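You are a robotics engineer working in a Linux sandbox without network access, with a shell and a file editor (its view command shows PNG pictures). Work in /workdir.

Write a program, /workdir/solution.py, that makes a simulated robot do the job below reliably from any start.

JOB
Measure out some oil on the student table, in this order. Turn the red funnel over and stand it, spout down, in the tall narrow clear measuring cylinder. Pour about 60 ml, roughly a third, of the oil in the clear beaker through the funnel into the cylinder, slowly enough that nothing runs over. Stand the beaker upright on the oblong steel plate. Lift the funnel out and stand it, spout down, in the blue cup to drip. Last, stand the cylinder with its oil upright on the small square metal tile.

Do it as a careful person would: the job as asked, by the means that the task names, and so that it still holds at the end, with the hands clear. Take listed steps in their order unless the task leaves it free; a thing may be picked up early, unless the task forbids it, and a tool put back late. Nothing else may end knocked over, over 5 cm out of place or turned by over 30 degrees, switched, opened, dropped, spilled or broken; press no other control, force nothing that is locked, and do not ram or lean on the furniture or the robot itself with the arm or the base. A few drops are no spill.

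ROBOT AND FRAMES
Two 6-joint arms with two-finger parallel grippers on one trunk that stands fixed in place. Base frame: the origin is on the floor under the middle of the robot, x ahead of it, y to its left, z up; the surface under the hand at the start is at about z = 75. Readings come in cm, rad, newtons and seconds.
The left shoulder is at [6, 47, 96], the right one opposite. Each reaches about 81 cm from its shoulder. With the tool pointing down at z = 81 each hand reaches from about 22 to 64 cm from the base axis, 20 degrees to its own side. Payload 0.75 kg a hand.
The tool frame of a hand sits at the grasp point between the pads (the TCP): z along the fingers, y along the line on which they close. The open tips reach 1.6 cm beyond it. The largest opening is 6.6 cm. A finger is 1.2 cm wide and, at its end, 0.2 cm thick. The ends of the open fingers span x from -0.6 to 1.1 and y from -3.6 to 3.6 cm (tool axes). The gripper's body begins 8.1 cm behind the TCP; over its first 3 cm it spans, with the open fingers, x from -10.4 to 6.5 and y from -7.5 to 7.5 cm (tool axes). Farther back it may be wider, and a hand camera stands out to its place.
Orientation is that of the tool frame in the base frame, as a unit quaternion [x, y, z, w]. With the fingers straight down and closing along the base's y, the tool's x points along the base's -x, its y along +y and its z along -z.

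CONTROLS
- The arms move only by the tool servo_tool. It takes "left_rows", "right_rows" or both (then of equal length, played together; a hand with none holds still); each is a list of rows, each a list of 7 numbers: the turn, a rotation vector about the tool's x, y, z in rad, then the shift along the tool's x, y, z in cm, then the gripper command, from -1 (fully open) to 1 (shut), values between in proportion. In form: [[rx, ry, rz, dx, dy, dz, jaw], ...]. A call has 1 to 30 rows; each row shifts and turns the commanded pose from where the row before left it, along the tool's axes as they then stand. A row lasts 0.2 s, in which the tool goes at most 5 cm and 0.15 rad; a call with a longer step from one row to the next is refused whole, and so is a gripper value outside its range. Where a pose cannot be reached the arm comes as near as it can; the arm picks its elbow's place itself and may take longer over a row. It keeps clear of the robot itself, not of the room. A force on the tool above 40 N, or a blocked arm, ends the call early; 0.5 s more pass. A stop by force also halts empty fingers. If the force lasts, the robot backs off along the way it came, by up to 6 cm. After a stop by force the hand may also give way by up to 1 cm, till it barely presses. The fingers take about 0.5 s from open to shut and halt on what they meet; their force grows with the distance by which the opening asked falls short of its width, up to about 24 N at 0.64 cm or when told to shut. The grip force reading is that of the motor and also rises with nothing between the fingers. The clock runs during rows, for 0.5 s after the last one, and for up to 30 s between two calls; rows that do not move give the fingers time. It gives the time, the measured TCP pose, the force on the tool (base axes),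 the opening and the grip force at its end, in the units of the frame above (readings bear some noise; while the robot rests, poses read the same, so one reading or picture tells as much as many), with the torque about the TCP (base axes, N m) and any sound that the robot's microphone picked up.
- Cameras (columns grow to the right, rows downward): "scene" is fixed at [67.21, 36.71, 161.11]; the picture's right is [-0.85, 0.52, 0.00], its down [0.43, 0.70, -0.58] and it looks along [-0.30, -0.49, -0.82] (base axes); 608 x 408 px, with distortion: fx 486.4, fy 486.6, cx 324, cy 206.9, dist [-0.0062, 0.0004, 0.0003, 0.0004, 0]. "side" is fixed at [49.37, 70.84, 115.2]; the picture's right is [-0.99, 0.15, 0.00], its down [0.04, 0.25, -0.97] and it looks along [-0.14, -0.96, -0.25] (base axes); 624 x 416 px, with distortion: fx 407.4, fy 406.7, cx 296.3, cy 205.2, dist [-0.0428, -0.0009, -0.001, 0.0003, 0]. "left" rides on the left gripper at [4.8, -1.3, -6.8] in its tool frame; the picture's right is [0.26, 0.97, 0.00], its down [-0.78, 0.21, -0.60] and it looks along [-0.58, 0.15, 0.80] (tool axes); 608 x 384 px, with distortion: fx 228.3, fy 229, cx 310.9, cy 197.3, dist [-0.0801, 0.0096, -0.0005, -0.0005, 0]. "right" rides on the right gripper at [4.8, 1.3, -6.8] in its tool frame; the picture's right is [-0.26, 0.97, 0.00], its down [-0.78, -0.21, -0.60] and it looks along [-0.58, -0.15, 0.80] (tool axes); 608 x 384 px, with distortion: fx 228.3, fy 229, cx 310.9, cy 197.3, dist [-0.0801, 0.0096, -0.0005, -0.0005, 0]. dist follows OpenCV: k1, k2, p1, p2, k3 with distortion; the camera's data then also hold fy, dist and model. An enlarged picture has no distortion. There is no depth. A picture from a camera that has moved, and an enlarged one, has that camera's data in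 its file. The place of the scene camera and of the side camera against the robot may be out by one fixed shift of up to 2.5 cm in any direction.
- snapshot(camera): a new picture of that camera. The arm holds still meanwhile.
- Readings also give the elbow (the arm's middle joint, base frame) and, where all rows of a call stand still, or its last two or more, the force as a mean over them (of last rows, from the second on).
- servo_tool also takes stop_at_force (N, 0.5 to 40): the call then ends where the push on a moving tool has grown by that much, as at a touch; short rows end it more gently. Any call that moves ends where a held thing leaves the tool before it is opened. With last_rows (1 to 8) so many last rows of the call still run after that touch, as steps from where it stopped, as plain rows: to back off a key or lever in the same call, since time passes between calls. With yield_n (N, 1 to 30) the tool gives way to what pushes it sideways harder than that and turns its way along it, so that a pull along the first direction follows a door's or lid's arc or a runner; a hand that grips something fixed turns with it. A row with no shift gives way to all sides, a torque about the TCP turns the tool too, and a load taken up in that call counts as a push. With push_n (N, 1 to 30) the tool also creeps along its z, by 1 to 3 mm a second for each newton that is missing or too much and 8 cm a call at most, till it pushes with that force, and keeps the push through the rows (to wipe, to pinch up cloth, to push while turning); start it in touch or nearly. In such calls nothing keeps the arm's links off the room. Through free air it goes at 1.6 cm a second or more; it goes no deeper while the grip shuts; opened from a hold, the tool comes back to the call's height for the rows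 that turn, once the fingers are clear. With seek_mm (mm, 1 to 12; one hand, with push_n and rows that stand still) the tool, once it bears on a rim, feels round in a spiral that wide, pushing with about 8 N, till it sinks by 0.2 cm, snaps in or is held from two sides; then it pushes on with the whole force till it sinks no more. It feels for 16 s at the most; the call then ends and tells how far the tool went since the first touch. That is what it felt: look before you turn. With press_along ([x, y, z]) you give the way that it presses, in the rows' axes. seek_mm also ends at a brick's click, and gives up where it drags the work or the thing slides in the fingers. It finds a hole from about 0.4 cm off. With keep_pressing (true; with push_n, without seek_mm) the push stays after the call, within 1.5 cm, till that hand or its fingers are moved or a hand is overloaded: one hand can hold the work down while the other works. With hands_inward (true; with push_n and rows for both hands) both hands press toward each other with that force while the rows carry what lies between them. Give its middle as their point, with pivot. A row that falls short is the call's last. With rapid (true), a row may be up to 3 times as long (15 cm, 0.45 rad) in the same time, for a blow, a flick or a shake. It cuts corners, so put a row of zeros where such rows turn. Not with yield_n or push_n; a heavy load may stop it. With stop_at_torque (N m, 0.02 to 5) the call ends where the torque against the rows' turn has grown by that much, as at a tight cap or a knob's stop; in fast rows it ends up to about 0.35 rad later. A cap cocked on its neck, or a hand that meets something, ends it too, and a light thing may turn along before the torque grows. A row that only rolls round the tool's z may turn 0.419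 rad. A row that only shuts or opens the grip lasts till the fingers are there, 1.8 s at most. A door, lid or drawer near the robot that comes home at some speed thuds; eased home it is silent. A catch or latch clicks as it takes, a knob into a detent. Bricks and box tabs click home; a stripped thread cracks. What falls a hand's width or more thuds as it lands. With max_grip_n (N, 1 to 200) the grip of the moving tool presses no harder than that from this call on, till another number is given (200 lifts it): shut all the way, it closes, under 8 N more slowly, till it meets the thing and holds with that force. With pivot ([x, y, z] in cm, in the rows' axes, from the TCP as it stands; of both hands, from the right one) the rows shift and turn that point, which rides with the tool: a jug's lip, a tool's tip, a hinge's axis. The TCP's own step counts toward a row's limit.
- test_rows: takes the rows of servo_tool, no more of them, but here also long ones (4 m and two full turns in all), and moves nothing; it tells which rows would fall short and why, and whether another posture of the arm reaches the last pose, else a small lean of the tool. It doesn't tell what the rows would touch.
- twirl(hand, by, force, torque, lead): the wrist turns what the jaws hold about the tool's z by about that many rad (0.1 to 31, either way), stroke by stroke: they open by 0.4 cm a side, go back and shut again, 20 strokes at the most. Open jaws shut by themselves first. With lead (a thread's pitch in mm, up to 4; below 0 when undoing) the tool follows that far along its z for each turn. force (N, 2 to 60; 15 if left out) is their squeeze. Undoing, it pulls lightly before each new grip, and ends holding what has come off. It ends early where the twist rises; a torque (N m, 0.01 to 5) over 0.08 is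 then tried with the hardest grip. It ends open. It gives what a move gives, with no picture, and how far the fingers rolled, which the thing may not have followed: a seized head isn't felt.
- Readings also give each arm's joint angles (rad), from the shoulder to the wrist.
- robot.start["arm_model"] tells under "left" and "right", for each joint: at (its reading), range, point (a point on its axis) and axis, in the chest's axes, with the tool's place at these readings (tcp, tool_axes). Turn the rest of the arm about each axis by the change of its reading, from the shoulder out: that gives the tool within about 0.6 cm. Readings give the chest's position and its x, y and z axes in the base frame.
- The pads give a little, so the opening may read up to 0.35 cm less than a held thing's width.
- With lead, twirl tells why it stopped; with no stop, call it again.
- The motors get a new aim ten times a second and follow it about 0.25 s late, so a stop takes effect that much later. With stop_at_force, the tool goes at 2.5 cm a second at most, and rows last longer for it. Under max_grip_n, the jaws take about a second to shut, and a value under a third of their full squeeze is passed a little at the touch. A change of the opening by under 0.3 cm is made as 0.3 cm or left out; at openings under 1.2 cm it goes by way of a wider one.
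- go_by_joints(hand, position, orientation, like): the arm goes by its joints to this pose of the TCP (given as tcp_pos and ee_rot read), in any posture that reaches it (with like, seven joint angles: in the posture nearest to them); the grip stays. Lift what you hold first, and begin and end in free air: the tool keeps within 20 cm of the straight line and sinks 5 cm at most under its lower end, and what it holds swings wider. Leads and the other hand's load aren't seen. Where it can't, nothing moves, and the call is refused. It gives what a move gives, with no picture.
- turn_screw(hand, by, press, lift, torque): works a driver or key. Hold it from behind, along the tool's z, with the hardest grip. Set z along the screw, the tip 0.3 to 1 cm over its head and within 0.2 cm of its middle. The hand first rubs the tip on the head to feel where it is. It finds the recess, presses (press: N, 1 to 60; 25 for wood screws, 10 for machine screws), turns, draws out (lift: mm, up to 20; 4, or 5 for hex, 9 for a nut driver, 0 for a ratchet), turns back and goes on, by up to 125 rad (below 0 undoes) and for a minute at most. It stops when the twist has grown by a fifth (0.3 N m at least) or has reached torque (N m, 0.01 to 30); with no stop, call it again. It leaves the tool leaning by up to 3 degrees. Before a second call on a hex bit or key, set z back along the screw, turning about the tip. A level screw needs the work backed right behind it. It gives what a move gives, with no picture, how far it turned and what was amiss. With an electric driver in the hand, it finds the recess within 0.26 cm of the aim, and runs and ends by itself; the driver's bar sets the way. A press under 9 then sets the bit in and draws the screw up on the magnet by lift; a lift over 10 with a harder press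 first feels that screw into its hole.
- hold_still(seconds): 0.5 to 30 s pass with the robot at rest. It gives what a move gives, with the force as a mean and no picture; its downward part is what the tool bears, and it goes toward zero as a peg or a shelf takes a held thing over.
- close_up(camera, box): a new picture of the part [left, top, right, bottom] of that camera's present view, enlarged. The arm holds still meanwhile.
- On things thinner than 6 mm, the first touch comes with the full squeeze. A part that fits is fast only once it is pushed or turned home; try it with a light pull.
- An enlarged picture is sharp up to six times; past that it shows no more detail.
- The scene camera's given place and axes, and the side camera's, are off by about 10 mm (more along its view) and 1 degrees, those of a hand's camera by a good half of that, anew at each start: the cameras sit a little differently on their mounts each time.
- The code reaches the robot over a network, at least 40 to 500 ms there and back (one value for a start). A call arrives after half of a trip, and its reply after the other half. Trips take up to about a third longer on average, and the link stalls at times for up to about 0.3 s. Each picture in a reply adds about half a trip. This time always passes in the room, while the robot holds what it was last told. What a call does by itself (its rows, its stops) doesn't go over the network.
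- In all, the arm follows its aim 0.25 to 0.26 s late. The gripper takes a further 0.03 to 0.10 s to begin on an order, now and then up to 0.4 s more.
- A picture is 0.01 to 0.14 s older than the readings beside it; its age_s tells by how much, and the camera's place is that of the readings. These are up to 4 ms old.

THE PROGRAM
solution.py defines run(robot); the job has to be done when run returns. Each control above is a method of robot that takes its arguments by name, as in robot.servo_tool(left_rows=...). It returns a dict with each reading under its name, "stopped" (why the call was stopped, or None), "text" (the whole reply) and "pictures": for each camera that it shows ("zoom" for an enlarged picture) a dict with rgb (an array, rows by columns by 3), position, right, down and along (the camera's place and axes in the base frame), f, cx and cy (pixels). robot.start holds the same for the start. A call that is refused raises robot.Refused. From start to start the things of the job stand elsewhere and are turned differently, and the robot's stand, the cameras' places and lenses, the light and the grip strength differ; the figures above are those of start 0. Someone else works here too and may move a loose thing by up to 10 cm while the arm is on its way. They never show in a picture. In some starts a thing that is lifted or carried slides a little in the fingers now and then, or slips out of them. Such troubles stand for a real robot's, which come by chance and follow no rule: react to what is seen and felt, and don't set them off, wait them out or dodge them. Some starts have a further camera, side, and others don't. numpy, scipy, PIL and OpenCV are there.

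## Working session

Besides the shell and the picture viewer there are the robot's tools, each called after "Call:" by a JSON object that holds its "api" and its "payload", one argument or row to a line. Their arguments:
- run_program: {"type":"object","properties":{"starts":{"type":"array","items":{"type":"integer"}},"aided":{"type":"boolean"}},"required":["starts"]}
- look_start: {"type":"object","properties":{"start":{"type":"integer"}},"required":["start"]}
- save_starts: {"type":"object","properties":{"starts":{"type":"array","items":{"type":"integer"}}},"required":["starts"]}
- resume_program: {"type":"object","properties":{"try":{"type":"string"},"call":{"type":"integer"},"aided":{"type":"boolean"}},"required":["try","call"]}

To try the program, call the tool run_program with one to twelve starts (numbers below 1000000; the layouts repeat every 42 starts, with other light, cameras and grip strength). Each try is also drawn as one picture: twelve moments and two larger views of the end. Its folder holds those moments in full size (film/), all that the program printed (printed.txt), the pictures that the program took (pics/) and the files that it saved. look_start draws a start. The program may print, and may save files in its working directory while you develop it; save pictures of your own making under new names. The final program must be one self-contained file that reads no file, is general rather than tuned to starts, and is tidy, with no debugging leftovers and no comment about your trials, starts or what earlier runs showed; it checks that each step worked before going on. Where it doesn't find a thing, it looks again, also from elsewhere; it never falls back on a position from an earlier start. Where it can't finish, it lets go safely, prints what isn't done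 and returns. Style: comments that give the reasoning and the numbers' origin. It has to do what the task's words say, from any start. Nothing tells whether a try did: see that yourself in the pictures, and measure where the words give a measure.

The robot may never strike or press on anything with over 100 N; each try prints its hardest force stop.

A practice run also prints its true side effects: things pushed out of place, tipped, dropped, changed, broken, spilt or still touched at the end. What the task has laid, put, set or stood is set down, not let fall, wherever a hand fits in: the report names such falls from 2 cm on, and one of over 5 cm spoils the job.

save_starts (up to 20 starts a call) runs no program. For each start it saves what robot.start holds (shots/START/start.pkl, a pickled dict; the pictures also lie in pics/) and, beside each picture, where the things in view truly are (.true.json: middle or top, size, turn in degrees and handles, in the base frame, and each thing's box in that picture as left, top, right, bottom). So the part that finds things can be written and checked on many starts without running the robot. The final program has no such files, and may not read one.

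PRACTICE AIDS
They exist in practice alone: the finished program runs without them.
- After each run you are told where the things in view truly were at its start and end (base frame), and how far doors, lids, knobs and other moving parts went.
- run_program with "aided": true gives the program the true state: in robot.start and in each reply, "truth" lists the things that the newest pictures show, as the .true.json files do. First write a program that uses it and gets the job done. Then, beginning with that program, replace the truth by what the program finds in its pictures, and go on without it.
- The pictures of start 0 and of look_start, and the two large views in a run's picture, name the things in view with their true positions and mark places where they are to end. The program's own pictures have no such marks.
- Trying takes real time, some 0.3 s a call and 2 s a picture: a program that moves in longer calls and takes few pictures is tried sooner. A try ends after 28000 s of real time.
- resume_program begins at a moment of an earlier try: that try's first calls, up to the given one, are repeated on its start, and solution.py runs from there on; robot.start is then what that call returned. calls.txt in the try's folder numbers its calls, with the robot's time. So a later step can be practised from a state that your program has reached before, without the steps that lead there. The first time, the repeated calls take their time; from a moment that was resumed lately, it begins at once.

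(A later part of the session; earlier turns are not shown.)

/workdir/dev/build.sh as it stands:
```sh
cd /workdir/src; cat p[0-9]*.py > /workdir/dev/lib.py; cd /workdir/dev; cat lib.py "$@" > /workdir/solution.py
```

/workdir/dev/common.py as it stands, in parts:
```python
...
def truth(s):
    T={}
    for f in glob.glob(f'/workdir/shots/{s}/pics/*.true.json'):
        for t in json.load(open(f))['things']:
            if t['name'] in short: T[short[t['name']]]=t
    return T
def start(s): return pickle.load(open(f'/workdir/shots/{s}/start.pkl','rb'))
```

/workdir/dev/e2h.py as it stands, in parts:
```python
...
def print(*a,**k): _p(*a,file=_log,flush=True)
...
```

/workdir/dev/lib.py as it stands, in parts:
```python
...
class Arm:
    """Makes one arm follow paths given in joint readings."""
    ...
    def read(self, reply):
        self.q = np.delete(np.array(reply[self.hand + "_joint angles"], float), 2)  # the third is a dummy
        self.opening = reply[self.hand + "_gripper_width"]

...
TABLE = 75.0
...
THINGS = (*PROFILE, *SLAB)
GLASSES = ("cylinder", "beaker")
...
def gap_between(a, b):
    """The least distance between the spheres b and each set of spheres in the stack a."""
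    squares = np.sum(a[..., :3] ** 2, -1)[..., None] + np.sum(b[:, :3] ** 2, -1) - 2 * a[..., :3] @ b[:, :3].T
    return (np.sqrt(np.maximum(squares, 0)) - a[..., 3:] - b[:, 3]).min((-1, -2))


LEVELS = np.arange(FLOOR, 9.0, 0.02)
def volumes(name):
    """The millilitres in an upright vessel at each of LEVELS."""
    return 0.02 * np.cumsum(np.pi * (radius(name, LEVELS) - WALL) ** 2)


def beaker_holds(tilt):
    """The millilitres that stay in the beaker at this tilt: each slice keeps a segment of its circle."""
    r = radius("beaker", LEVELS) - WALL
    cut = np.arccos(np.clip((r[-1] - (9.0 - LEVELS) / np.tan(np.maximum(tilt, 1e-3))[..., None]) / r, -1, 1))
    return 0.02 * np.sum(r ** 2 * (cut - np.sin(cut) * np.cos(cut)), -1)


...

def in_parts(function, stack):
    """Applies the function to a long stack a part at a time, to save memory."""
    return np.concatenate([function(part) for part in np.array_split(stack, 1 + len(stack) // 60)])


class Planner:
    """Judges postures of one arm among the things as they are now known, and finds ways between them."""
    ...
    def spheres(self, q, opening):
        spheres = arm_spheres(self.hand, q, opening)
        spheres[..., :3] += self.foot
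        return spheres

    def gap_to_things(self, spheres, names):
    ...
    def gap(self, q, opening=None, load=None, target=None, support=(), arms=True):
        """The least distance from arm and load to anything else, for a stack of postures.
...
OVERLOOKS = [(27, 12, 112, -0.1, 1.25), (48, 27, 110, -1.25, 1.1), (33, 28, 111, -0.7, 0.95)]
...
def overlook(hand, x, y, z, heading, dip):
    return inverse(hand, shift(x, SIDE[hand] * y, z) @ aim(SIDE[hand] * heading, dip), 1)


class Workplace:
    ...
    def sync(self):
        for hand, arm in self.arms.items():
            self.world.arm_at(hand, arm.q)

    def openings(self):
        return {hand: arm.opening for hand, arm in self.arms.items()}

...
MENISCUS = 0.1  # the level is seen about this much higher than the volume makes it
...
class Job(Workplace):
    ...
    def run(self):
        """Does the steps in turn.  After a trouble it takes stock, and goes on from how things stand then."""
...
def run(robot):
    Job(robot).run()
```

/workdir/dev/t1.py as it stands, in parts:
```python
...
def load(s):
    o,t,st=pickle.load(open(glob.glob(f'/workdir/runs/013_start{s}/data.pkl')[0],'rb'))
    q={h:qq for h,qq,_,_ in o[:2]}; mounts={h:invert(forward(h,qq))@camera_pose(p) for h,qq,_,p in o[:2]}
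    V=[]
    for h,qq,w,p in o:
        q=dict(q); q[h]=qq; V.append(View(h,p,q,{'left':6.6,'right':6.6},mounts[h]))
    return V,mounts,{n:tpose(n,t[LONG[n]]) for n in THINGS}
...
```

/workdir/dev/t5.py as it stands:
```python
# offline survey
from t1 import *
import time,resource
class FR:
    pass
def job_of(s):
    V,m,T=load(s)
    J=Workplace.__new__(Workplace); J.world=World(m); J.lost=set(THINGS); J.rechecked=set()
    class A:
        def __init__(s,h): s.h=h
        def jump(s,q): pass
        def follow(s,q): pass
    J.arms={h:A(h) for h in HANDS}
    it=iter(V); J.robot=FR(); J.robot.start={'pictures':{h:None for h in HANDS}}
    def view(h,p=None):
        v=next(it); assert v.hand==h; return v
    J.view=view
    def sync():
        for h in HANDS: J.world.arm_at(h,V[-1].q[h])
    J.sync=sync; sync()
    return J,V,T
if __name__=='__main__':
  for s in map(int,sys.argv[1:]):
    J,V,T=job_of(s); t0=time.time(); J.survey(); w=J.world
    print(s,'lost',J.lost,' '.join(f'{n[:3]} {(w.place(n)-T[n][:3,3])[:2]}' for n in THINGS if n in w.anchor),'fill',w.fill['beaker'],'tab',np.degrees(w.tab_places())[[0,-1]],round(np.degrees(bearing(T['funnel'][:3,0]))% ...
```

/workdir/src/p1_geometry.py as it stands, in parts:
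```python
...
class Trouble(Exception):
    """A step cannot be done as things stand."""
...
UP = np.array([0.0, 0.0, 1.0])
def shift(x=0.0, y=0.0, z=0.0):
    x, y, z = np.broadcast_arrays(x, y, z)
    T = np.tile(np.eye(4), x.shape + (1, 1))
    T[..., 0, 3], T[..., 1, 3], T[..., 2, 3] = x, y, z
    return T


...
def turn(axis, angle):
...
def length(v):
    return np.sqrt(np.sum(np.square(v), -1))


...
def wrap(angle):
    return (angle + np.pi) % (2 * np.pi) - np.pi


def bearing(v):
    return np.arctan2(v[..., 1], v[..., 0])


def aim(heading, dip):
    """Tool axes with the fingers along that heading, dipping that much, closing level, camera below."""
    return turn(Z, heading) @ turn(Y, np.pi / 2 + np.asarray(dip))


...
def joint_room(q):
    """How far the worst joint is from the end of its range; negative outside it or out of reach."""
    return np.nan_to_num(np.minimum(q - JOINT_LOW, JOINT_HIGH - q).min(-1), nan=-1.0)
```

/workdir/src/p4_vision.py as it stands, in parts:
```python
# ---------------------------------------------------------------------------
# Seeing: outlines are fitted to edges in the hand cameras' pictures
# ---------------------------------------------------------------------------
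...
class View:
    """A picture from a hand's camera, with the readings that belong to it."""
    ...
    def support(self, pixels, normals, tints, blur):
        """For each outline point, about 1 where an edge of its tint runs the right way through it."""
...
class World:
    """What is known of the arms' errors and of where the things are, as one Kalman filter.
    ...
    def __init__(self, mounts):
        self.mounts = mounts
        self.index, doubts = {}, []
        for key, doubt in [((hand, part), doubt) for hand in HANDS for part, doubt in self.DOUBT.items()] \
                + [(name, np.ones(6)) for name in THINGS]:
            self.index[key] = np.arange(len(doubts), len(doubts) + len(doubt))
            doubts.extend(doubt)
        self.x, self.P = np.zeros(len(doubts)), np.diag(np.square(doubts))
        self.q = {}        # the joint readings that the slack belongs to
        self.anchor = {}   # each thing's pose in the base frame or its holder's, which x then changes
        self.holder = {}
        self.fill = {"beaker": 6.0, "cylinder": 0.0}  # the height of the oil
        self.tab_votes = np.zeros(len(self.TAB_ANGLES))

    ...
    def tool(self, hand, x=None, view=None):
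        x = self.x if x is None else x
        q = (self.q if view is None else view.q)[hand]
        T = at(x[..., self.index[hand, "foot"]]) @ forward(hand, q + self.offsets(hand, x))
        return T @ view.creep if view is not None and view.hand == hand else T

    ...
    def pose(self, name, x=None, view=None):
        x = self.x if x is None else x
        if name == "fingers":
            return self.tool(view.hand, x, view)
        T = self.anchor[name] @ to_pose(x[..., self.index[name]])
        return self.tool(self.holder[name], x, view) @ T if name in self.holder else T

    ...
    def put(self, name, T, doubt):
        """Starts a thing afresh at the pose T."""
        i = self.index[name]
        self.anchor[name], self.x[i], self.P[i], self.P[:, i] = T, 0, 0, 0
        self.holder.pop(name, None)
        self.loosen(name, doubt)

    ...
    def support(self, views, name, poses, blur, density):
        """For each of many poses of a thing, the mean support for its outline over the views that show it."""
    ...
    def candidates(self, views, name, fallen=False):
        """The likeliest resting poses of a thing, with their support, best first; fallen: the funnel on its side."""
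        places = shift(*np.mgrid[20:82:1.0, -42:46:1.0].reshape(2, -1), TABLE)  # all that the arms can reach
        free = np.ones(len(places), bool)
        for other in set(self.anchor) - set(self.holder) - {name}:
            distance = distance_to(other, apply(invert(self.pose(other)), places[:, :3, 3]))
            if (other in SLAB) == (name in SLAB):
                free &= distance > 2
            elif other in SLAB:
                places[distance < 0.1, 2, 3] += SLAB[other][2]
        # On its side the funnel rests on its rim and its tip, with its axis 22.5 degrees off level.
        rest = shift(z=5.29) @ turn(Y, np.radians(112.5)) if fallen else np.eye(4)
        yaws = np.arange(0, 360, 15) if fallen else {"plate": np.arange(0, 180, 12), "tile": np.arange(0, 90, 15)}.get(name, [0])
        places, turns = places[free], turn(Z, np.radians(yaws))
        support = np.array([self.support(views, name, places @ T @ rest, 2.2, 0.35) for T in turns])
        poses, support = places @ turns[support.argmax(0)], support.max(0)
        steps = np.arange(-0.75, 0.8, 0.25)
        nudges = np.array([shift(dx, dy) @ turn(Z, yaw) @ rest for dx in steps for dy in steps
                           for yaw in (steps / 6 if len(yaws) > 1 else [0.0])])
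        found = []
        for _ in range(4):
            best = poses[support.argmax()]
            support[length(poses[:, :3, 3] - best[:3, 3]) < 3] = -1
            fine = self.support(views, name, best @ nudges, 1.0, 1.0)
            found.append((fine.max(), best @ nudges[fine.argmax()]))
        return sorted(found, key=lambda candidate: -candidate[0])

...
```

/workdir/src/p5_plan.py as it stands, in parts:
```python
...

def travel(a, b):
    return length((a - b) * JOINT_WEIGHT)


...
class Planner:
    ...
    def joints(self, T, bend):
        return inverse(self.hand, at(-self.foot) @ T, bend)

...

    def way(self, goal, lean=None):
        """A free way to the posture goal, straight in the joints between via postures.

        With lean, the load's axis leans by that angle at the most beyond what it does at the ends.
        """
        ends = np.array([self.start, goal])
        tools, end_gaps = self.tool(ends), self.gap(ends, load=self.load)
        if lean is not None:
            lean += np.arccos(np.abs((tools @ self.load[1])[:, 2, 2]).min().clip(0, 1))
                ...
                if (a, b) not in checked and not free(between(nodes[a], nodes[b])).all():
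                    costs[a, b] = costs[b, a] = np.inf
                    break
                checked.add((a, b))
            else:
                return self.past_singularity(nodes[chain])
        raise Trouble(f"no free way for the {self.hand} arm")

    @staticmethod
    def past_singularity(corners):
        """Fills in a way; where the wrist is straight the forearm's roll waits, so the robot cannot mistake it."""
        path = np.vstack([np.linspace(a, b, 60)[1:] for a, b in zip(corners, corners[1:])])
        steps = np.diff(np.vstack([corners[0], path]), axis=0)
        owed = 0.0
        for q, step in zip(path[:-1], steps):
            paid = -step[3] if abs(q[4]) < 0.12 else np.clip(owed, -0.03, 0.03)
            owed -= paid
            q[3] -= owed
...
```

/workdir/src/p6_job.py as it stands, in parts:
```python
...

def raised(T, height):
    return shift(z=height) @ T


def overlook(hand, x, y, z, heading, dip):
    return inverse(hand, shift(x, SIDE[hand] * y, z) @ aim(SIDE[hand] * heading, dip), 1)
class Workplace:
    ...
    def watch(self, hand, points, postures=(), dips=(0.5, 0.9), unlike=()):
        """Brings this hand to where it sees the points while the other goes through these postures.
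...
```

```bash
cd /workdir/src && python - <<'EOF'
def sub(f,a,b,n=1):
    s=open(f).read(); assert s.count(a)>=1,(f,a); open(f,'w').write(s.replace(a,b) if n==0 else s.replace(a,b,n))
sub('p5_plan.py','''def in_parts(function, stack):
    """Applies the function to a long stack a part at a time, to save memory."""
    return np.concatenate([function(part) for part in np.array_split(stack, 1 + len(stack) // 60)])


''','')
sub('p1_geometry.py','''def aim(heading''','''def in_parts(function, stack, size=60):
    """Applies the function to a long stack a part at a time, to save memory."""
    return np.concatenate([function(part) for part in np.array_split(stack, 1 + len(stack) // size)])


def aim(heading''')
sub('p4_vision.py','''        support = np.array([self.support(views, name, places @ T @ rest, 2.2, 0.35) for T in turns])
''','''        support = np.array([in_parts(lambda poses: self.support(views, name, poses, 2.2, 0.35), places @ T @ rest, 1000)
                            for T in turns])
''')
EOF
cd /workdir && bash dev/build.sh && cd dev && python t5.py 100 && cat > mock.py <<'EOF'
# kinematic mock: the world model is the truth
import lib,sys,time,traceback,resource
from lib import *
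from common import truth,start
np.set_printoptions(precision=2,suppress=True,linewidth=200)
lib.SAG*=0; lib.FRICTION*=0; lib.FRICTION_PER_LOAD*=0
class Robot:
    class Refused(Exception): pass
    def __init__(s,st): s.start=st; s.calls=0; s.t=0; s.pics=0
    def hold_still(s,seconds): s.t+=seconds
    def close_up(s,**k): s.pics+=1; return {'pictures':{'zoom':None}}
LOG=[]
def send(a,commands,jaw):
    J=a.robot.job; w=J.world; a.robot.calls+=1; a.robot.t+=0.2*len(commands)+1
    jaw=np.atleast_1d(jaw)[-1]
    if np.abs(commands-a.q).max()>1e-6:
        p=Planner(w,a.hand,a.q,J.openings(),None)
        sp=p.spheres(commands,a.opening); g=gap_between(sp,p.other_arm).min()
        J.worst['arms']=min(J.worst['arms'],g); J.worst['room']=min(J.worst['room'],joint_room(commands).min())
        J.worst['body']=min(J.worst['body'],p.gap_to_things(sp[...,10:,:],list(p.things)).min())
        J.worst['table']=min(J.worst['table'],(sp[...,2]-sp[...,3]).min()-TABLE)
        if p.load and p.load[0] in GLASSES and not J.dosing: J.worst['lean']=min(J.worst['lean'],-np.degrees(np.arccos((p.tool(commands)@p.load[1])[:,2,2].min().clip(-1,1))))
    a.q=a.command=commands[-1].copy(); a.jaw=jaw
    a.opening=(1-jaw)/2*6.6 if jaw<0.99 else np.mean(J.grips[a.hand].widths)
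def jump(a,q): a.q=np.array(q); a.goal=a.q.copy(); a.command=a.q.copy()
Arm.send=send; Arm.jump=jump
class M(Job):
    dosing=False
    def survey(s):
        for h,a in s.arms.items(): a.jump(overlook(h,*OVERLOOKS[-1]))
        s.sync()
        for n,t in s.T.items():
            n={'cyl':'cylinder'}.get(n,n); T=shift(t['centre'][0],t['centre'][1],75)@turn(Z,np.radians(t['yaw']))
            if n=='funnel': T=T@shift(x=-1.0)
            s.world.put(n,T,0.1*World.STANDING)
        s.world.tab_votes[0]=5; s.lost=set()
    def look(s,*h): s.robot.pics+=len(h); return set(THINGS),set()
    def sight(s,*a): pass
    def view(s,hand,p=None):
        v=View(hand,s.robot.start['pictures'][hand],dict(s.world.q),s.openings(),s.world.mounts[hand]); v.creep=np.eye(4); return v
    def dose(s,hand,*a):
        s.dosing=True; s.maxt=0; LOG.append('dose:'+hand[0]); Job.dose(s,hand,*a); s.dosing=False
    def ranked(s,m):
        r=Job.ranked(s,m); f=sys._getframe(1).f_code.co_name
        if r and f!='<listcomp>': LOG.append(f'{f[:5]}{m[r[0]]:.0f}')
        return r
    def pick(s,n,g,o): LOG.append('|'+n[:3]); Job.pick(s,n,g,o); LOG.append(s.world.holder[n][0].upper())
    def attempt(s,a):
        try: a(); return True
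        except Trouble as t: LOG.append(f'\n      TROUBLE {t} @{[f.name for f in traceback.extract_tb(sys.exc_info()[2])][2:]}'); return False
def level(*a):
    J=CUR[0]; J.maxt=max(J.maxt,np.arccos(J.world.pose('beaker')[2,2].clip(-1,1)))
    return np.interp(max(J.true_oil-beaker_holds(J.maxt),0),volumes('cylinder'),LEVELS)+MENISCUS
lib.oil_level=level
CUR=[None]
def go(k,T=None):
    r=Robot(start(k)); J=M(r); r.job=J; CUR[0]=J; J.T=T or truth(k); J.true_oil=135; J.worst=dict(arms=99,room=9,body=99,table=99,lean=0)
    if len(J.T)<6: print(k,'incomplete truth',list(J.T)); return
    LOG.clear(); t0=time.time(); print(k,end=' ')
    try: J.run()
    except Exception: print(traceback.format_exc()[-800:])
    print('   ',' '.join(LOG),'\n    ',' '.join(f'{a} {b:.2f}' for a,b in J.worst.items()),f'calls {r.calls} pics {r.pics} t {r.t:.0f} cpu {time.time()-t0:.0f} MB',resource.getrusage(0).ru_maxrss//1024,flush=True)
if __name__=='__main__':
    for k in map(int,sys.argv[1:]): go(k)
EOF
python mock.py 0 1 9
```

```text
100 lost set() fun [ 1.24 -0.65] cyl [ 1.66 -0.49] bea [ 1.1  -0.22] cup [ 1.92 -0.94] pla [ 1.32 -0.25] til [ 1.07 -0.33] fill 6.25 tab [ 7.5 15. ] 14 t9 207
0 Poured about 59 ml. All is done.
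    |fun pick-1 watch44 R pass_-3 watch44 funne-1 set_d-1 watch43 |bea pick-14 watch44 L pour-5 watch44 dose:l set_d-4 watch38 |fun pick-3 watch45 R funne-2 funne-2 set_d-2 watch43 |cyl pick-2 watch45 L set_d-0 watch42 
     arms 8.06 room 0.19 body 2.08 table 0.64 lean -6.62 calls 108 pics 71 t 432 cpu 2 MB 107
1 Poured about 59 ml. All is done.
    |fun pick-1 watch45 R pass_-1 watch45 funne-1 set_d-1 watch44 |bea pick-11 watch42 L pour-4 watch44 dose:l set_d-4 watch36 |fun pick-3 watch45 R funne-3 funne-3 set_d-3 watch43 |cyl pick-1 watch45 L set_d-1 watch42 
     arms 6.82 room 0.27 body 1.66 table 1.35 lean -7.51 calls 107 pics 71 t 419 cpu 2 MB 110
9 Poured about 59 ml. All is done.
    |cyl pick-2 watch44 R set_d-1 watch41 |fun pick-1 watch44 R pass_-2 watch44 funne-1 set_d-1 watch44 |bea pick-12 watch44 L pour-3 watch44 dose:l set_d-4 watch44 |fun pick-3 watch45 R funne-3 funne-3 set_d-3 watch43 |cyl pick-1 watch45 L set_d-1 watch42 
     arms 6.88 room 0.17 body 1.63 table 1.35 lean -5.51 calls 122 pics 83 t 439 cpu 3 MB 113
```

```bash
cd /workdir/dev && python mock.py $(seq 0 41) > o1.txt 2>&1; sed -e 's/ watch[0-9]*//g; s/funne-\?[0-9]* //g' o1.txt | awk '{printf "%s%s", (/^[0-9]/?"\n":" "), $0}' | sed -e 's/  */ /g; s/Poured about//; s/All is done.//; s/calls.*cpu/cpu/' | cut -c1-420
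```

```text
0  59 ml.  |fun pick-1 R pass_-3 set_d-1 |bea pick-14 L pour-5 dose:l set_d-4 |fun pick-3 R set_d-2 |cyl pick-2 L set_d-0 arms 8.06 room 0.19 body 2.08 table 0.64 lean -6.62 cpu 3 MB 107
1  59 ml.  |fun pick-1 R pass_-1 set_d-1 |bea pick-11 L pour-4 dose:l set_d-4 |fun pick-3 R set_d-3 |cyl pick-1 L set_d-1 arms 6.82 room 0.27 body 1.66 table 1.35 lean -7.51 cpu 2 MB 110
2  59 ml.  |fun pick-1 R pass_-2 set_d-1 |bea pick-12 L pour-5 dose:l set_d-4 |fun pick-3 L set_d-2 |cyl pick-1 L set_d-2 TROUBLE no free way for the left arm @['<lambda>', 'move', 'set_down', 'go_near', 'way'] set_d-2 TROUBLE no free way for the left arm @['<lambda>', 'move', 'set_down', 'go_near', 'way'] set_d-2 arms 6.47 room 0.19 body 1.66 table 1.35 lean -7.67 cpu 11 MB 113
3  59 ml.  |fun pick-1 R pass_-3 set_d-1 |bea pick-14 TROUBLE no free way for the left arm @['pour', 'pick', 'pick', 'go_near', 'way'] |bea pick-14 L pour-5 dose:l set_d-4 |fun pick-4 R set_d-4 |cyl pick-3 R set_d-0 arms 7.82 room 0.08 body 1.94 table 0.64 lean -8.70 cpu 3 MB 116
4  59 ml.  |fun pick-1 R pass_-2 set_d-1 |bea pick-12 L pour-5 dose:l set_d-4 |fun pick-3 R set_d-2 |cyl pick-1 R set_d-1 arms 6.81 room 0.27 body 1.66 table 1.35 lean -8.35 cpu 3 MB 119
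5  59 ml.  |fun pick-1 R pass_-1 set_d-1 |bea pick-11 L pour-4 TROUBLE no free way for the left arm @['pour', 'go_near', 'way'] pour-4 dose:l set_d-4 |fun pick-3 R set_d-2 |cyl pick-1 R set_d-1 arms 6.78 room 0.06 body 1.66 table 1.35 lean -3.10 cpu 6 MB 122
6  59 ml.  |fun pick-1 R pass_-1 set_d-1 |bea pick-11 TROUBLE no free way for the left arm @['pour', 'pick', 'pick', 'go_near', 'way'] |bea pick-11 L pour-4 dose:l set_d-4 |fun pick-3 R set_d-3 |cyl pick-1 L set_d-1 arms 5.50 room 0.07 body 1.66 table 1.35 lean -5.24 cpu 3 MB 122
7  59 ml.  |fun pick-1 R pass_-1 set_d-1 |bea pick-11 L pour-4 dose:l set_d-4 |fun pick-3 R set_d-2 |cyl pick-2 L set_d-1 arms 6.71 room 0.23 body 1.66 table 1.35 lean -7.43 cpu 2 MB 122
8  59 ml.  |fun pick-1 R pass_-2 set_d-1 |bea pick-11 L pour-3 dose:l set_d-4 |fun pick-3 L set_d-2 |cyl pick-1 R set_d-0 arms 6.79 room 0.00 body 1.36 table 1.26 lean -1.32 cpu 2 MB 122
9  59 ml.  |cyl pick-2 R set_d-1 |fun pick-1 R pass_-2 set_d-1 |bea pick-12 L pour-3 dose:l set_d-4 |fun pick-3 R set_d-3 |cyl pick-1 L set_d-1 arms 6.88 room 0.17 body 1.63 table 1.35 lean -5.51 cpu 3 MB 125
10  59 ml.  |fun pick-1 R pass_-1 set_d-1 |bea pick-11 L pour-4 dose:l set_d-4 |fun pick-3 R set_d-2 |cyl pick-1 L set_d-1 arms 6.82 room 0.23 body 1.66 table 1.35 lean -7.50 cpu 3 MB 128
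11  59 ml.  |fun pick-1 R pass_-3 set_d-2 |bea pick-12 L pour-5 dose:l set_d-4 |fun pick-3 R set_d-2 |cyl pick-1 R set_d-0 arms 7.29 room 0.14 body 1.66 table 1.35 lean -4.38 cpu 2 MB 131
12  59 ml.  |fun pick-1 R pass_-2 set_d-1 |bea pick-12 L pour-4 dose:l set_d-6 TROUBLE no free way for the left arm @['<lambda>', 'move', 'set_down', 'go_near', 'way'] set_d-6 |fun pick-6 R set_d-2 |cyl pick-1 L set_d-0 arms 6.83 room 0.14 body 1.66 table 1.35 lean -7.23 cpu 7 MB 134
13  59 ml.  |fun pick-1 R pass_-1 set_d-1 |bea pick-11 L pour-3 dose:l set_d-4 |fun pick-3 R set_d-2 |cyl pick-1 L set_d-1 arms 6.76 room 0.15 body 1.66 table 1.35 lean -8.20 cpu 2 MB 134
14  59 ml.  |fun pick-1 R pass_-3 set_d-1 |bea pick-12 L pour-5 dose:l set_d-4 |fun pick-4 R set_d-2 |cyl pick-4 L set_d-1 arms 6.80 room 0.21 body 1.66 table 1.35 lean -7.92 cpu 2 MB 134
15  59 ml.  |fun pick-1 R pass_-2 set_d-1 |bea pick-12 L pour-4 dose:l set_d-6 |fun pick-3 R set_d-2 |cyl pick-1 L set_d-1 arms 6.81 room 0.08 body 1.21 table 1.35 lean -7.67 cpu 3 MB 134
16  59 ml.  |cyl pick-1 R set_d-1 |fun pick-1 R pass_-2 set_d-1 |bea pick-12 L pour-4 TROUBLE no free way for the left arm @['pour', 'go_near', 'way'] pour-4 dose:l set_d-6 |fun pick-3 R set_d-3 |cyl pick-0 R set_d-0 arms 6.78 room 0.08 body 1.66 table 1.35 lean -5.01 cpu 7 MB 134
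17  59 ml.  |fun pick-1 R pass_-2 set_d-1 |bea pick-11 L pour-4 dose:l set_d-5 |fun pick-3 R set_d-3 |cyl pick-1 L set_d-1 arms 6.82 room 0.24 body 1.66 table 1.35 lean -6.17 cpu 2 MB 134
18  59 ml.  |fun pick-1 R pass_-1 set_d-1 |bea pick-12 L pour-5 dose:l set_d-4 |fun pick-3 R set_d-2 |cyl pick-1 L set_d-1 arms 6.80 room 0.26 body 1.61 table 1.35 lean -8.50 cpu 2 MB 134
19  59 ml.  |fun pick-1 R pass_-2 set_d-1 |bea pick-11 L pour-3 dose:l set_d-4 |fun pick-3 R set_d-2 |cyl pick-1 L set_d-1 arms 7.31 room 0.19 body 1.66 table 1.35 lean -5.41 cpu 2 MB 134
20  59 ml.  |fun pick-1 R pass_-1 set_d-1 |bea pick-12 L pour-5 dose:l set_d-4 |fun pick-3 L set_d-2 |cyl pick-1 L set_d-1 arms 4.44 room 0.13 body 1.66 table 1.35 lean -6.92 cpu 5 MB 137
21  59 ml.  |fun pick-1 R pass_-2 set_d-1 |bea pick-11 L pour-4 dose:l set_d-5 |fun pick-3 L set_d-3 |cyl pick-1 L set_d-0 arms 5.48 room 0.07 body 1.66 table 1.35 lean -7.45 cpu 4 MB 140
22  59 ml.  |fun pick-1 R pass_-1 set_d-1 |bea pick-11 L pour-3 dose:l set_d-4 |fun pick-3 R set_d-2 |cyl pick-1 L set_d-1 arms 6.84 room 0.21 body 1.66 table 1.35 lean -5.12 cpu 2 MB 140
23  59 ml.  |fun pick-1 R pass_-2 set_d-1 |bea pick-11 L pour-4 dose:l set_d-4 |fun pick-21 L pass_-3 set_d-3 |cyl pick-1 L set_d-0 arms 4.13 room 0.13 body 1.65 table 1.35 lean -7.86 cpu 3 MB 140
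24  59 ml.  |fun pick-1 R pass_-1 set_d-1 |bea pick-11 L pour-4 dose:l set_d-4 |fun pick-3 R set_d-2 |cyl pick-1 L set_d-1 arms 6.82 room 0.27 body 1.66 table 1.35 lean -6.89 cpu 3 MB 140
25  59 ml.  |fun pick-1 R pass_-3 set_d-1 |bea pick-14 L pour-5 dose:l set_d-4 |fun pick-4 L set_d-2 |cyl pick-1 R set_d-0 arms 7.27 room 0.10 body 2.08 table 0.64 lean -7.68 cpu 3 MB 140
26  59 ml.  |fun pick-1 R pass_-2 set_d-1 |bea pick-11 L pour-4 dose:l set_d-4 |fun pick-3 L set_d-3 |cyl pick-1 L set_d-1 arms 6.78 room 0.19 body 1.66 table 1.35 lean -8.94 cpu 3 MB 140
27  59 ml.  |fun pick-1 R pass_-2 set_d-1 |bea pick-11 L pour-4 dose:l set_d-5 |fun pick-3 L set_d-3 |cyl pick-1 R set_d-0 arms 7.20 room 0.15 body 1.66 table 1.35 lean -6.79 cpu 3 MB 140
28  59 ml.  |fun pick-1 R pass_-2 set_d-1 |bea pick-11 L pour-3 dose:l set_d-4 |fun pick-3 L set_d-2 |cyl pick-1 L set_d-0 arms 6.82 room 0.20 body 1.66 table 1.35 lean -4.15 cpu 2 MB 140
29  59 ml. Not done: stand the cylinder on the tile. |fun pick-1 R pass_-1 set_d-1 |bea pick-14 L pour-3 dose:l set_d-8 TROUBLE no free way for the left arm @['<lambda>', 'move', 'set_down', 'go_near', 'way'] set_d-8 TROUBLE no free way for the left arm @['<lambda>', 'move', 'set_down', 'go_near', 'way'] set_d-8 TROUBLE no free way for the left arm @['<lambda>', 'move', 'set_down', 'go_near', 'way'] set_d-8 TROUBLE n
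30  59 ml.  |fun pick-1 R pass_-2 set_d-1 |bea pick-11 L pour-3 dose:l set_d-4 |fun pick-3 L set_d-3 |cyl pick-1 R set_d-1 arms 6.83 room 0.28 body 1.66 table 1.35 lean -3.22 cpu 2 MB 146
31  59 ml.  |fun pick-1 R pass_-2 set_d-1 |bea pick-12 L pour-4 dose:l set_d-5 |fun pick-3 R set_d-2 |cyl pick-1 L set_d-0 arms 6.78 room 0.14 body 1.66 table 1.35 lean -7.75 cpu 2 MB 149
32  59 ml.  |fun pick-1 R pass_-1 set_d-1 |bea pick-12 L pour-5 dose:l set_d-4 |fun pick-3 R set_d-2 |cyl pick-1 L set_d-1 arms 6.80 room 0.25 body 1.62 table 1.35 lean -6.48 cpu 2 MB 152
33  59 ml.  |fun pick-1 R pass_-2 set_d-1 |bea pick-11 TROUBLE no free way for the left arm @['pour', 'pick', 'pick', 'go_near', 'way'] |bea pick-11 L pour-4 dose:l set_d-5 |fun pick-3 R set_d-2 |cyl pick-1 L set_d-0 arms 7.09 room 0.12 body 1.66 table 1.35 lean -7.95 cpu 3 MB 152
34  59 ml.  |fun pick-1 R pass_-2 set_d-1 |bea pick-12 L pour-5 dose:l set_d-4 |fun pick-3 R set_d-3 |cyl pick-1 R set_d-0 arms 6.84 room 0.16 body 1.66 table 1.35 lean -4.41 cpu 2 MB 152
35  59 ml.  |fun pick-1 R pass_-1 set_d-1 |bea pick-11 L pour-3 dose:l set_d-4 |fun pick-3 L set_d-3 |cyl pick-1 L set_d-0 arms 6.82 room 0.07 body 1.66 table 1.35 lean -4.83 cpu 2 MB 152
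36  59 ml.  |fun pick-1 R pass_-2 set_d-1 |bea pick-12 L pour-5 dose:l set_d-4 |fun pick-3 R set_d-2 |cyl pick-2 L set_d-1 arms 6.82 room 0.07 body 1.66 table 1.35 lean -8.39 cpu 2 MB 152
37  59 ml.  |fun pick-1 R pass_-2 set_d-1 |bea pick-11 L pour-4 dose:l set_d-4 |fun pick-3 R set_d-2 |cyl pick-1 L set_d-0 arms 6.84 room 0.07 body 1.66 table 1.35 lean -7.48 cpu 2 MB 152
38  59 ml.  |fun pick-1 R pass_-1 set_d-1 |bea pick-11 L pour-4 dose:l set_d-4 |fun pick-3 L set_d-2 |cyl pick-0 L set_d-0 arms 6.82 room 0.25 body 1.63 table 1.35 lean -5.87 cpu 2 MB 152
39  59 ml.  |fun pick-1 R pass_-2 set_d-1 |bea pick-11 L pour-3 dose:l set_d-4 |fun pick-5 R set_d-2 |cyl pick-1 L set_d-1 arms 7.01 room 0.02 body 1.66 table 1.35 lean -7.10 cpu 2 MB 152
40  59 ml.  |fun pick-1 R pass_-2 set_d-1 |bea pick-11 L pour-4 dose:l set_d-4 |fun pick-3 R set_d-3 |cyl pick-1 L set_d-0 arms 7.43 room 0.24 body 1.66 table 1.35 lean -6.88 cpu 2 MB 152
41  59 ml.  |fun pick-1 R pass_-2 set_d-1 |bea pick-12 L pour-5 dose:l set_d-4 |fun pick-3 L set_d-2 |cyl pick-1 R set_d-0 arms 6.78 room 0.09 body 1.66 table 1.35 lean -7.88 cpu 4 MB 152
```

```bash
cd /workdir/dev && cat > m2.py <<'EOF'
from mock import *
_way=Planner.way
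def way(s,goal,lean=None):
    try: return _way(s,goal,lean)
    except Trouble:
        e=np.array([s.start,goal]); q=np.linspace(*e,21); T=s.tool(q)
        LOG.append(f'\n  FAIL {s.hand} {s.start} -> {goal} from {T[0,:3,3]} to {T[-1,:3,3]}\n   gaps {s.gap(q,load=s.load).round(1)}\n   noarm {s.gap(q,load=s.load,arms=False).round(1)}'+(f'\n   lean {np.arccos((T@s.load[1])[:,2,2].clip(-1,1))}' if lean else ''))
        raise
Planner.way=way
for k in map(int,sys.argv[1:]): go(k)
EOF
python m2.py 2 3 6 5 16 12 29 | grep -A3 -E "FAIL|^[0-9]" | grep -v -E "TROUBLE|pick|^--|arms" | cut -c1-200 | head -60
```

```text
2 Poured about 59 ml. All is done.
  FAIL left [ 1.16  0.77  1.25 -1.37  0.79  1.78] -> [ 0.31  0.33  2.04  0.96  1.52 -2.45] from [44.2 -5.8 91.5] to [28.6 22.6 92.4]
   gaps [4.5 2.9 1.7 0.9 0.5 0.  0.8 1.1 1.6 2.  2.3 2.5 2.3 1.9 1.5 1.1 1.  1.3 1.1 2.4 4.5]
   noarm [4.5 2.9 1.7 0.9 0.5 0.  0.8 1.1 1.6 2.  2.3 2.5 2.3 1.9 1.5 1.1 1.  1.3 1.1 2.4 4.5]
   lean [0.   0.18 0.35 0.53 0.7  0.86 1.01 1.15 1.26 1.34 1.38 1.38 1.34 1.26 1.15 1.   0.83 0.64 0.44 0.22 0.  ] 
  FAIL left [ 1.16  0.77  1.25 -1.37  0.79  1.78] -> [ 0.25  0.16  2.32  1.24  1.26 -2.44] from [44.2 -5.8 91.5] to [28.6 22.6 92.4]
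   gaps [ 4.5  2.7  1.3  0.4 -0.1 -0.3 -0.2 -0.   0.3  0.6  0.9  1.   0.9  0.7  0.5  0.5  0.7  1.1  1.3  2.6  4.5]
   noarm [ 4.5  2.7  1.3  0.4 -0.1 -0.3 -0.2 -0.   0.3  0.6  0.9  1.   0.9  0.7  0.5  0.5  0.7  1.1  1.3  2.6  4.5]
   lean [0.   0.17 0.35 0.52 0.68 0.83 0.97 1.08 1.18 1.24 1.26 1.25 1.2  1.12 1.01 0.88 0.73 0.56 0.38 0.19 0.  ] 
3 Poured about 59 ml. All is done.
  FAIL left [ 0.8   0.47  1.3  -0.18  0.53  0.98] -> [ 0.49  0.43  2.52 -0.06 -0.78  0.01] from [ 51.2    2.84 101.  ] to [41.1  27.35 79.96]
   gaps [ 4.   2.6  1.3  1.3  2.2  3.2  4.4  6.1  5.5  3.9  2.4  1.1 -0.2 -1.4 -2.1 -2.8 -2.9 -2.1 -0.6  1.   2.8]
   noarm [ 4.   2.6  1.3  1.3  2.2  3.2  4.4  6.1  5.5  3.9  2.4  1.1 -0.2 -1.4 -2.1 -2.8 -2.9 -2.1 -0.6  1.   2.8] 
6 Poured about 59 ml. All is done.
  FAIL left [ 1.09 -0.04  1.84  0.07  0.82 -1.7 ] -> [ 0.85  0.4   2.7   0.8  -0.94 -0.04] from [ 25.4    7.48 102.34] to [34.71 31.94 79.96]
   gaps [ 4.5  3.4  2.1  0.4 -0.8  0.   1.   2.1  3.2  2.6  2.4  2.9  4.   5.2  4.4  3.7  2.5  1.7  0.9  1.2  2.8]
   noarm [ 4.5  3.4  2.1  0.4 -0.8  0.   1.   2.1  3.2  2.6  2.4  2.9  4.   5.2  4.4  3.7  2.5  1.7  0.9  1.2  2.8] 
5 Poured about 59 ml. All is done.
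  FAIL left [ 0.36  0.67  1.74  0.69  1.5  -2.6 ] -> [ 1.29  0.34  1.52 -1.    0.74  1.35] from [32.4 23.4 82.2] to [ 32.72  -3.9  102.15]
   gaps [ 4.5  3.4  2.6  2.1  1.8  1.8  2.   2.4  3.   3.8  2.3  0.3 -1.5 -1.8  0.2  1.1 -0.7 -1.4 -1.9 -0.4  2.4]
   noarm [ 4.5  3.4  2.6  2.1  1.8  1.8  2.   2.4  3.   3.8  2.3  0.3 -1.5 -1.8  0.2  1.1 -0.7 -1.4 -1.9 -0.4  2.4]
   lean [0.   0.19 0.37 0.54 0.69 0.83 0.94 1.04 1.1  1.14 1.15 1.12 1.07 0.99 0.89 0.77 0.63 0.48 0.33 0.17 0.  ] 
16 Poured about 59 ml. All is done.
  FAIL left [ 0.5   0.76  1.55 -1.55 -0.55  1.11] -> [ 1.13  0.44  1.37 -0.97  0.82  1.33] from [53.5  9.  82.2] to [ 41.81  -0.89 102.15]
   gaps [ 4.5  3.2  2.2  1.4  1.1  0.3 -0.7 -1.9 -3.4 -4.5 -4.  -3.2 -2.5 -2.  -2.6 -1.8 -0.9  0.   0.8  1.6  2.4]
   noarm [ 4.5  3.2  2.2  1.4  1.1  0.3 -0.7 -1.9 -3.4 -4.5 -4.  -3.2 -2.5 -2.  -2.6 -1.8 -0.9  0.   0.8  1.6  2.4]
   lean [0.   0.02 0.04 0.06 0.08 0.09 0.1  0.11 0.12 0.12 0.12 0.12 0.11 0.11 0.1  0.09 0.07 0.06 0.04 0.02 0.  ] 
12 Poured about 59 ml. All is done.
  FAIL left [ 0.83  0.31  1.57 -0.91  0.54  1.14] -> [ 0.35  0.91  1.18 -1.89 -0.42  1.63] from [ 51.11   9.91 102.15] to [67.2 16.3 83.4]
   gaps [ 2.4  2.1  1.7  1.3  0.8  0.3 -0.3 -1.  -1.4 -2.3 -3.2 -2.6 -2.7 -3.3 -4.4 -4.  -2.5 -0.9  0.7  1.5  2.3]
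   noarm [ 2.4  2.1  1.7  1.3  0.8  0.3 -0.3 -1.  -1.4 -2.3 -3.2 -2.6 -2.7 -3.3 -4.4 -4.  -2.5 -0.9  0.7  1.5  2.3]
   lean [0.   0.03 0.06 0.09 0.11 0.13 0.15 0.16 0.17 0.18 0.18 0.18 0.17 0.16 0.15 0.13 0.11 0.09 0.06 0.03 0.  ] 
29 Poured about 59 ml. Not done: stand the cylinder on the tile.
  FAIL left [ 0.93  0.33  1.55 -1.02  1.3   1.76] -> [ 0.17  0.97  1.06  1.04  1.27 -1.93] from [ 46.66  20.09 102.15] to [58.5 21.5 83.4]
   gaps [ 2.4 -0.4 -2.4 -2.4 -2.5 -3.2 -3.2 -4.2 -4.4 -3.9 -4.5 -4.1 -3.9 -4.8 -3.9 -4.3 -4.3 -3.4 -2.  -0.7  0.6]
   noarm [ 2.4 -0.4 -2.4 -2.4 -2.5 -3.2 -3.2 -4.2 -4.4 -3.9 -4.5 -4.1 -3.9 -4.8 -3.9 -4.3 -4.3 -3.4 -2.  -0.7  0.6]
   lean [0.   0.17 0.34 0.49 0.64 0.76 0.87 0.96 1.02 1.06 1.07 1.05 1.01 0.94 0.85 0.74 0.61 0.47 0.32 0.16 0.  ] 
  FAIL left [ 0.93  0.33  1.55 -1.02  1.3   1.76] -> [ 0.17  0.97  1.06  1.04  1.27 -1.93] from [ 46.66  20.09 102.15] to [58.5 21.5 83.4]
   gaps [ 2.4 -0.4 -2.4 -2.4 -2.5 -3.2 -3.2 -4.2 -4.4 -3.9 -4.5 -4.1 -3.9 -4.8 -3.9 -4.3 -4.3 -3.4 -2.  -0.7  0.6]
   noarm [ 2.4 -0.4 -2.4 -2.4 -2.5 -3.2 -3.2 -4.2 -4.4 -3.9 -4.5 -4.1 -3.9 -4.8 -3.9 -4.3 -4.3 -3.4 -2.  -0.7  0.6]
   lean [0.   0.17 0.34 0.49 0.64 0.76 0.87 0.96 1.02 1.06 1.07 1.05 1.01 0.94 0.85 0.74 0.61 0.47 0.32 0.16 0.  ] 
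  FAIL left [ 0.93  0.33  1.55 -1.02  1.3   1.76] -> [ 0.17  0.97  1.06  1.04  1.27 -1.93] from [ 46.66  20.09 102.15] to [58.5 21.5 83.4]
   gaps [ 2.4 -0.4 -2.4 -2.4 -2.5 -3.2 -3.2 -4.2 -4.4 -3.9 -4.5 -4.1 -3.9 -4.8 -3.9 -4.3 -4.3 -3.4 -2.  -0.7  0.6]
   noarm [ 2.4 -0.4 -2.4 -2.4 -2.5 -3.2 -3.2 -4.2 -4.4 -3.9 -4.5 -4.1 -3.9 -4.8 -3.9 -4.3 -4.3 -3.4 -2.  -0.7  0.6]
   lean [0.   0.17 0.34 0.49 0.64 0.76 0.87 0.96 1.02 1.06 1.07 1.05 1.01 0.94 0.85 0.74 0.61 0.47 0.32 0.16 0.  ] 
  FAIL left [ 0.93  0.33  1.55 -1.02  1.3   1.76] -> [ 0.17  0.97  1.06  1.04  1.27 -1.93] from [ 46.66  20.09 102.15] to [58.5 21.5 83.4]
   gaps [ 2.4 -0.4 -2.4 -2.4 -2.5 -3.2 -3.2 -4.2 -4.4 -3.9 -4.5 -4.1 -3.9 -4.8 -3.9 -4.3 -4.3 -3.4 -2.  -0.7  0.6]
   noarm [ 2.4 -0.4 -2.4 -2.4 -2.5 -3.2 -3.2 -4.2 -4.4 -3.9 -4.5 -4.1 -3.9 -4.8 -3.9 -4.3 -4.3 -3.4 -2.  -0.7  0.6]
   lean [0.   0.17 0.34 0.49 0.64 0.76 0.87 0.96 1.02 1.06 1.07 1.05 1.01 0.94 0.85 0.74 0.61 0.47 0.32 0.16 0.  ] 
  FAIL left [ 0.93  0.33  1.55 -1.02  1.3   1.76] -> [ 0.17  0.97  1.06  1.04  1.27 -1.93] from [ 46.66  20.09 102.15] to [58.5 21.5 83.4]
   gaps [ 2.4 -0.4 -2.4 -2.4 -2.5 -3.2 -3.2 -4.2 -4.4 -3.9 -4.5 -4.1 -3.9 -4.8 -3.9 -4.3 -4.3 -3.4 -2.  -0.7  0.6]
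   noarm [ 2.4 -0.4 -2.4 -2.4 -2.5 -3.2 -3.2 -4.2 -4.4 -3.9 -4.5 -4.1 -3.9 -4.8 -3.9 -4.3 -4.3 -3.4 -2.  -0.7  0.6]
   lean [0.   0.17 0.34 0.49 0.64 0.76 0.87 0.96 1.02 1.06 1.07 1.05 1.01 0.94 0.85 0.74 0.61 0.47 0.32 0.16 0.  ] 
  FAIL left [ 0.93  0.33  1.55 -1.02  1.3   1.76] -> [ 0.17  0.97  1.06  1.04  1.27 -1.93] from [ 46.66  20.09 102.15] to [58.5 21.5 83.4]
   gaps [ 2.4 -0.4 -2.4 -2.4 -2.5 -3.2 -3.2 -4.2 -4.4 -3.9 -4.5 -4.1 -3.9 -4.8 -3.9 -4.3 -4.3 -3.4 -2.  -0.7  0.6]
   noarm [ 2.4 -0.4 -2.4 -2.4 -2.5 -3.2 -3.2 -4.2 -4.4 -3.9 -4.5 -4.1 -3.9 -4.8 -3.9 -4.3 -4.3 -3.4 -2.  -0.7  0.6]
   lean [0.   0.17 0.34 0.49 0.64 0.76 0.87 0.96 1.02 1.06 1.07 1.05 1.01 0.94 0.85 0.74 0.61 0.47 0.32 0.16 0.  ] 
  FAIL left [ 0.93  0.33  1.55 -1.02  1.3   1.76] -> [ 0.17  0.97  1.06 -2.1  -1.27  1.21] from [ 46.66  20.09 102.15] to [58.5 21.5 83.4]
   gaps [ 2.4  2.   1.7  1.7  2.3  1.7  1.3  1.2  1.3  1.7  2.2  1.4  0.6 -0.1 -0.6 -0.8 -0.2  0.5  0.9  0.7  0.6]
   noarm [ 2.4  2.   1.7  1.7  2.3  1.7  1.3  1.2  1.3  1.7  2.2  1.4  0.6 -0.1 -0.6 -0.8 -0.2  0.5  0.9  0.7  0.6]
```

```bash
cd /workdir/src && python - <<'EOF'
s=open('p5_plan.py').read()
a=s.index('    def way(self'); b=s.index('    @staticmethod\n    def past_sing')
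s=s[:a]+'''    def vias(self, ends, count=700):
        """Postures to go by between two others: behind and above each end, and at random around and above both."""
        tools, rng = self.tool(ends), self.rng
        exits = np.array([raised(T @ shift(z=-back), up) for T in tools for back in (0, 4, 9) for up in (0.1, 4, 9, 16, 24)])
        share = np.clip(rng.uniform(-0.2, 1.2, count), 0, 1)
        end = share.round().astype(int)
        swing = wrap(np.diff(bearing(tools[:, :3, 1])))
        poses = turn(Z, (share - end) * swing + rng.normal(0, 0.3, count)) @ tools[end]
        places = tools[0, :3, 3] + share[:, None] * (tools[1, :3, 3] - tools[0, :3, 3]) + rng.uniform(0, 24, (count, 1)) * UP
        poses[:, :3, 3] = places + rng.normal(0, 1, (count, 3)) * rng.uniform(0, 10, (count, 1))
        blends = ends[0] + share[:, None] * (ends[1] - ends[0]) + rng.normal(0, 0.25, (count, 6)) - [0, 0.3, 0, 0, 0, 0]
        vias = np.vstack([self.joints(exits, np.repeat(np.sign(ends[:, 4]), len(exits) // 2)),
                          rng.permutation(np.vstack([self.joints(poses, 1), self.joints(poses, -1), blends]))])
        return vias[joint_room(vias) > 0]

    def way(self, goal, lean=None):
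        """A free way to the posture goal, straight in the joints between via postures.

        With lean, the load's axis leans by that angle at the most beyond what it does at the ends.
        """
        ends = np.array([self.start, goal])
        places, end_gaps = self.tool(ends)[:, :3, 3], self.gap(ends, load=self.load)

        def leaning(q):
            return np.arccos((self.tool(q) @ self.load[1])[..., 2, 2].clip(-1, 1))

        def upright(q):
            return np.ones(q.shape[:-1], bool) if lean is None else leaning(q) < lean + leaning(ends).max()

        def free(q):
            # 3 cm from everything, except close to the two ends, which may be nearer than that.
            away = length(self.tool(q)[:, None, :3, 3] - places)
            return upright(q) & (self.gap(q, load=self.load) > np.minimum((end_gaps - 0.3 + 0.15 * away).min(1), 3.0))

        def clear_between(a, b):
            return free(np.linspace(a, b, 3 + int(travel(a, b) / 0.025))).all()

        if clear_between(*ends):
            return self.past_singularity(ends)
        vias = self.vias(ends)
        nodes = np.vstack([ends, vias[in_parts(free, vias)][:220]])
        # Long legs cost more than their length, since they are the ones that turn out blocked.
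        costs = (travel(nodes[:, None], nodes) + 0.1) ** 1.3
        costs[~in_parts(upright, (nodes[:, None] + nodes) / 2)] = np.inf
        checked = set()
        for _ in range(1500):
            distances, before = dijkstra(costs, indices=1, return_predecessors=True)
            if np.isinf(distances[0]):
                break
            chain = [0]
            while chain[-1] != 1:
                chain.append(before[chain[-1]])
            for a, b in zip(chain, chain[1:]):
                if (a, b) not in checked and not clear_between(nodes[a], nodes[b]):
                    costs[a, b] = costs[b, a] = np.inf
                    break
                checked.add((a, b))
            else:
                return self.past_singularity(nodes[chain])
        raise Trouble(f"no free way for the {self.hand} arm")

'''+s[b:]
s=s.replace('''def travel(a, b):''','''def raised(T, height):
    return shift(z=height) @ T


def travel(a, b):''')
open('p5_plan.py','w').write(s)
s=open('p6_job.py').read()
s=s.replace('''def raised(T, height):
    return shift(z=height) @ T


''','')
open('p6_job.py','w').write(s)
EOF
cd /workdir; bash dev/build.sh; cd dev; cat > mm.sh <<'EOF'
sed -e 's/ watch[0-9]*//g; s/funne-\?[0-9]* //g' $1 | awk '{printf "%s%s", (/^[0-9]/?"\n":" "), $0}' | sed -e 's/  */ /g; s/Poured about//; s/All is done.//; s/calls.*cpu/cpu/'
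EOF
(python mock.py $(seq 0 20) > o1.txt 2>&1 &);  python mock.py $(seq 21 41) > o2.txt 2>&1; sleep 15; cat o1.txt o2.txt > o3.txt; bash mm.sh o3.txt | grep -E "TROUBLE|Not done|Error|cpu [1-9][0-9]" | cut -c1-700; grep -c Poured o3.txt
```

```text
21  59 ml.  |fun pick-1 R pass_-2 set_d-1 |bea pick-12 L pour-4 dose:l set_d-5 TROUBLE no free way for the left arm @['<lambda>', 'move', 'set_down', 'go_near', 'way'] set_d-5 |fun pick-3 L set_d-3 |cyl pick-1 L set_d-0 arms 6.15 room 0.16 body 1.66 table 1.35 lean -9.73 cpu 4 MB 107
42
```

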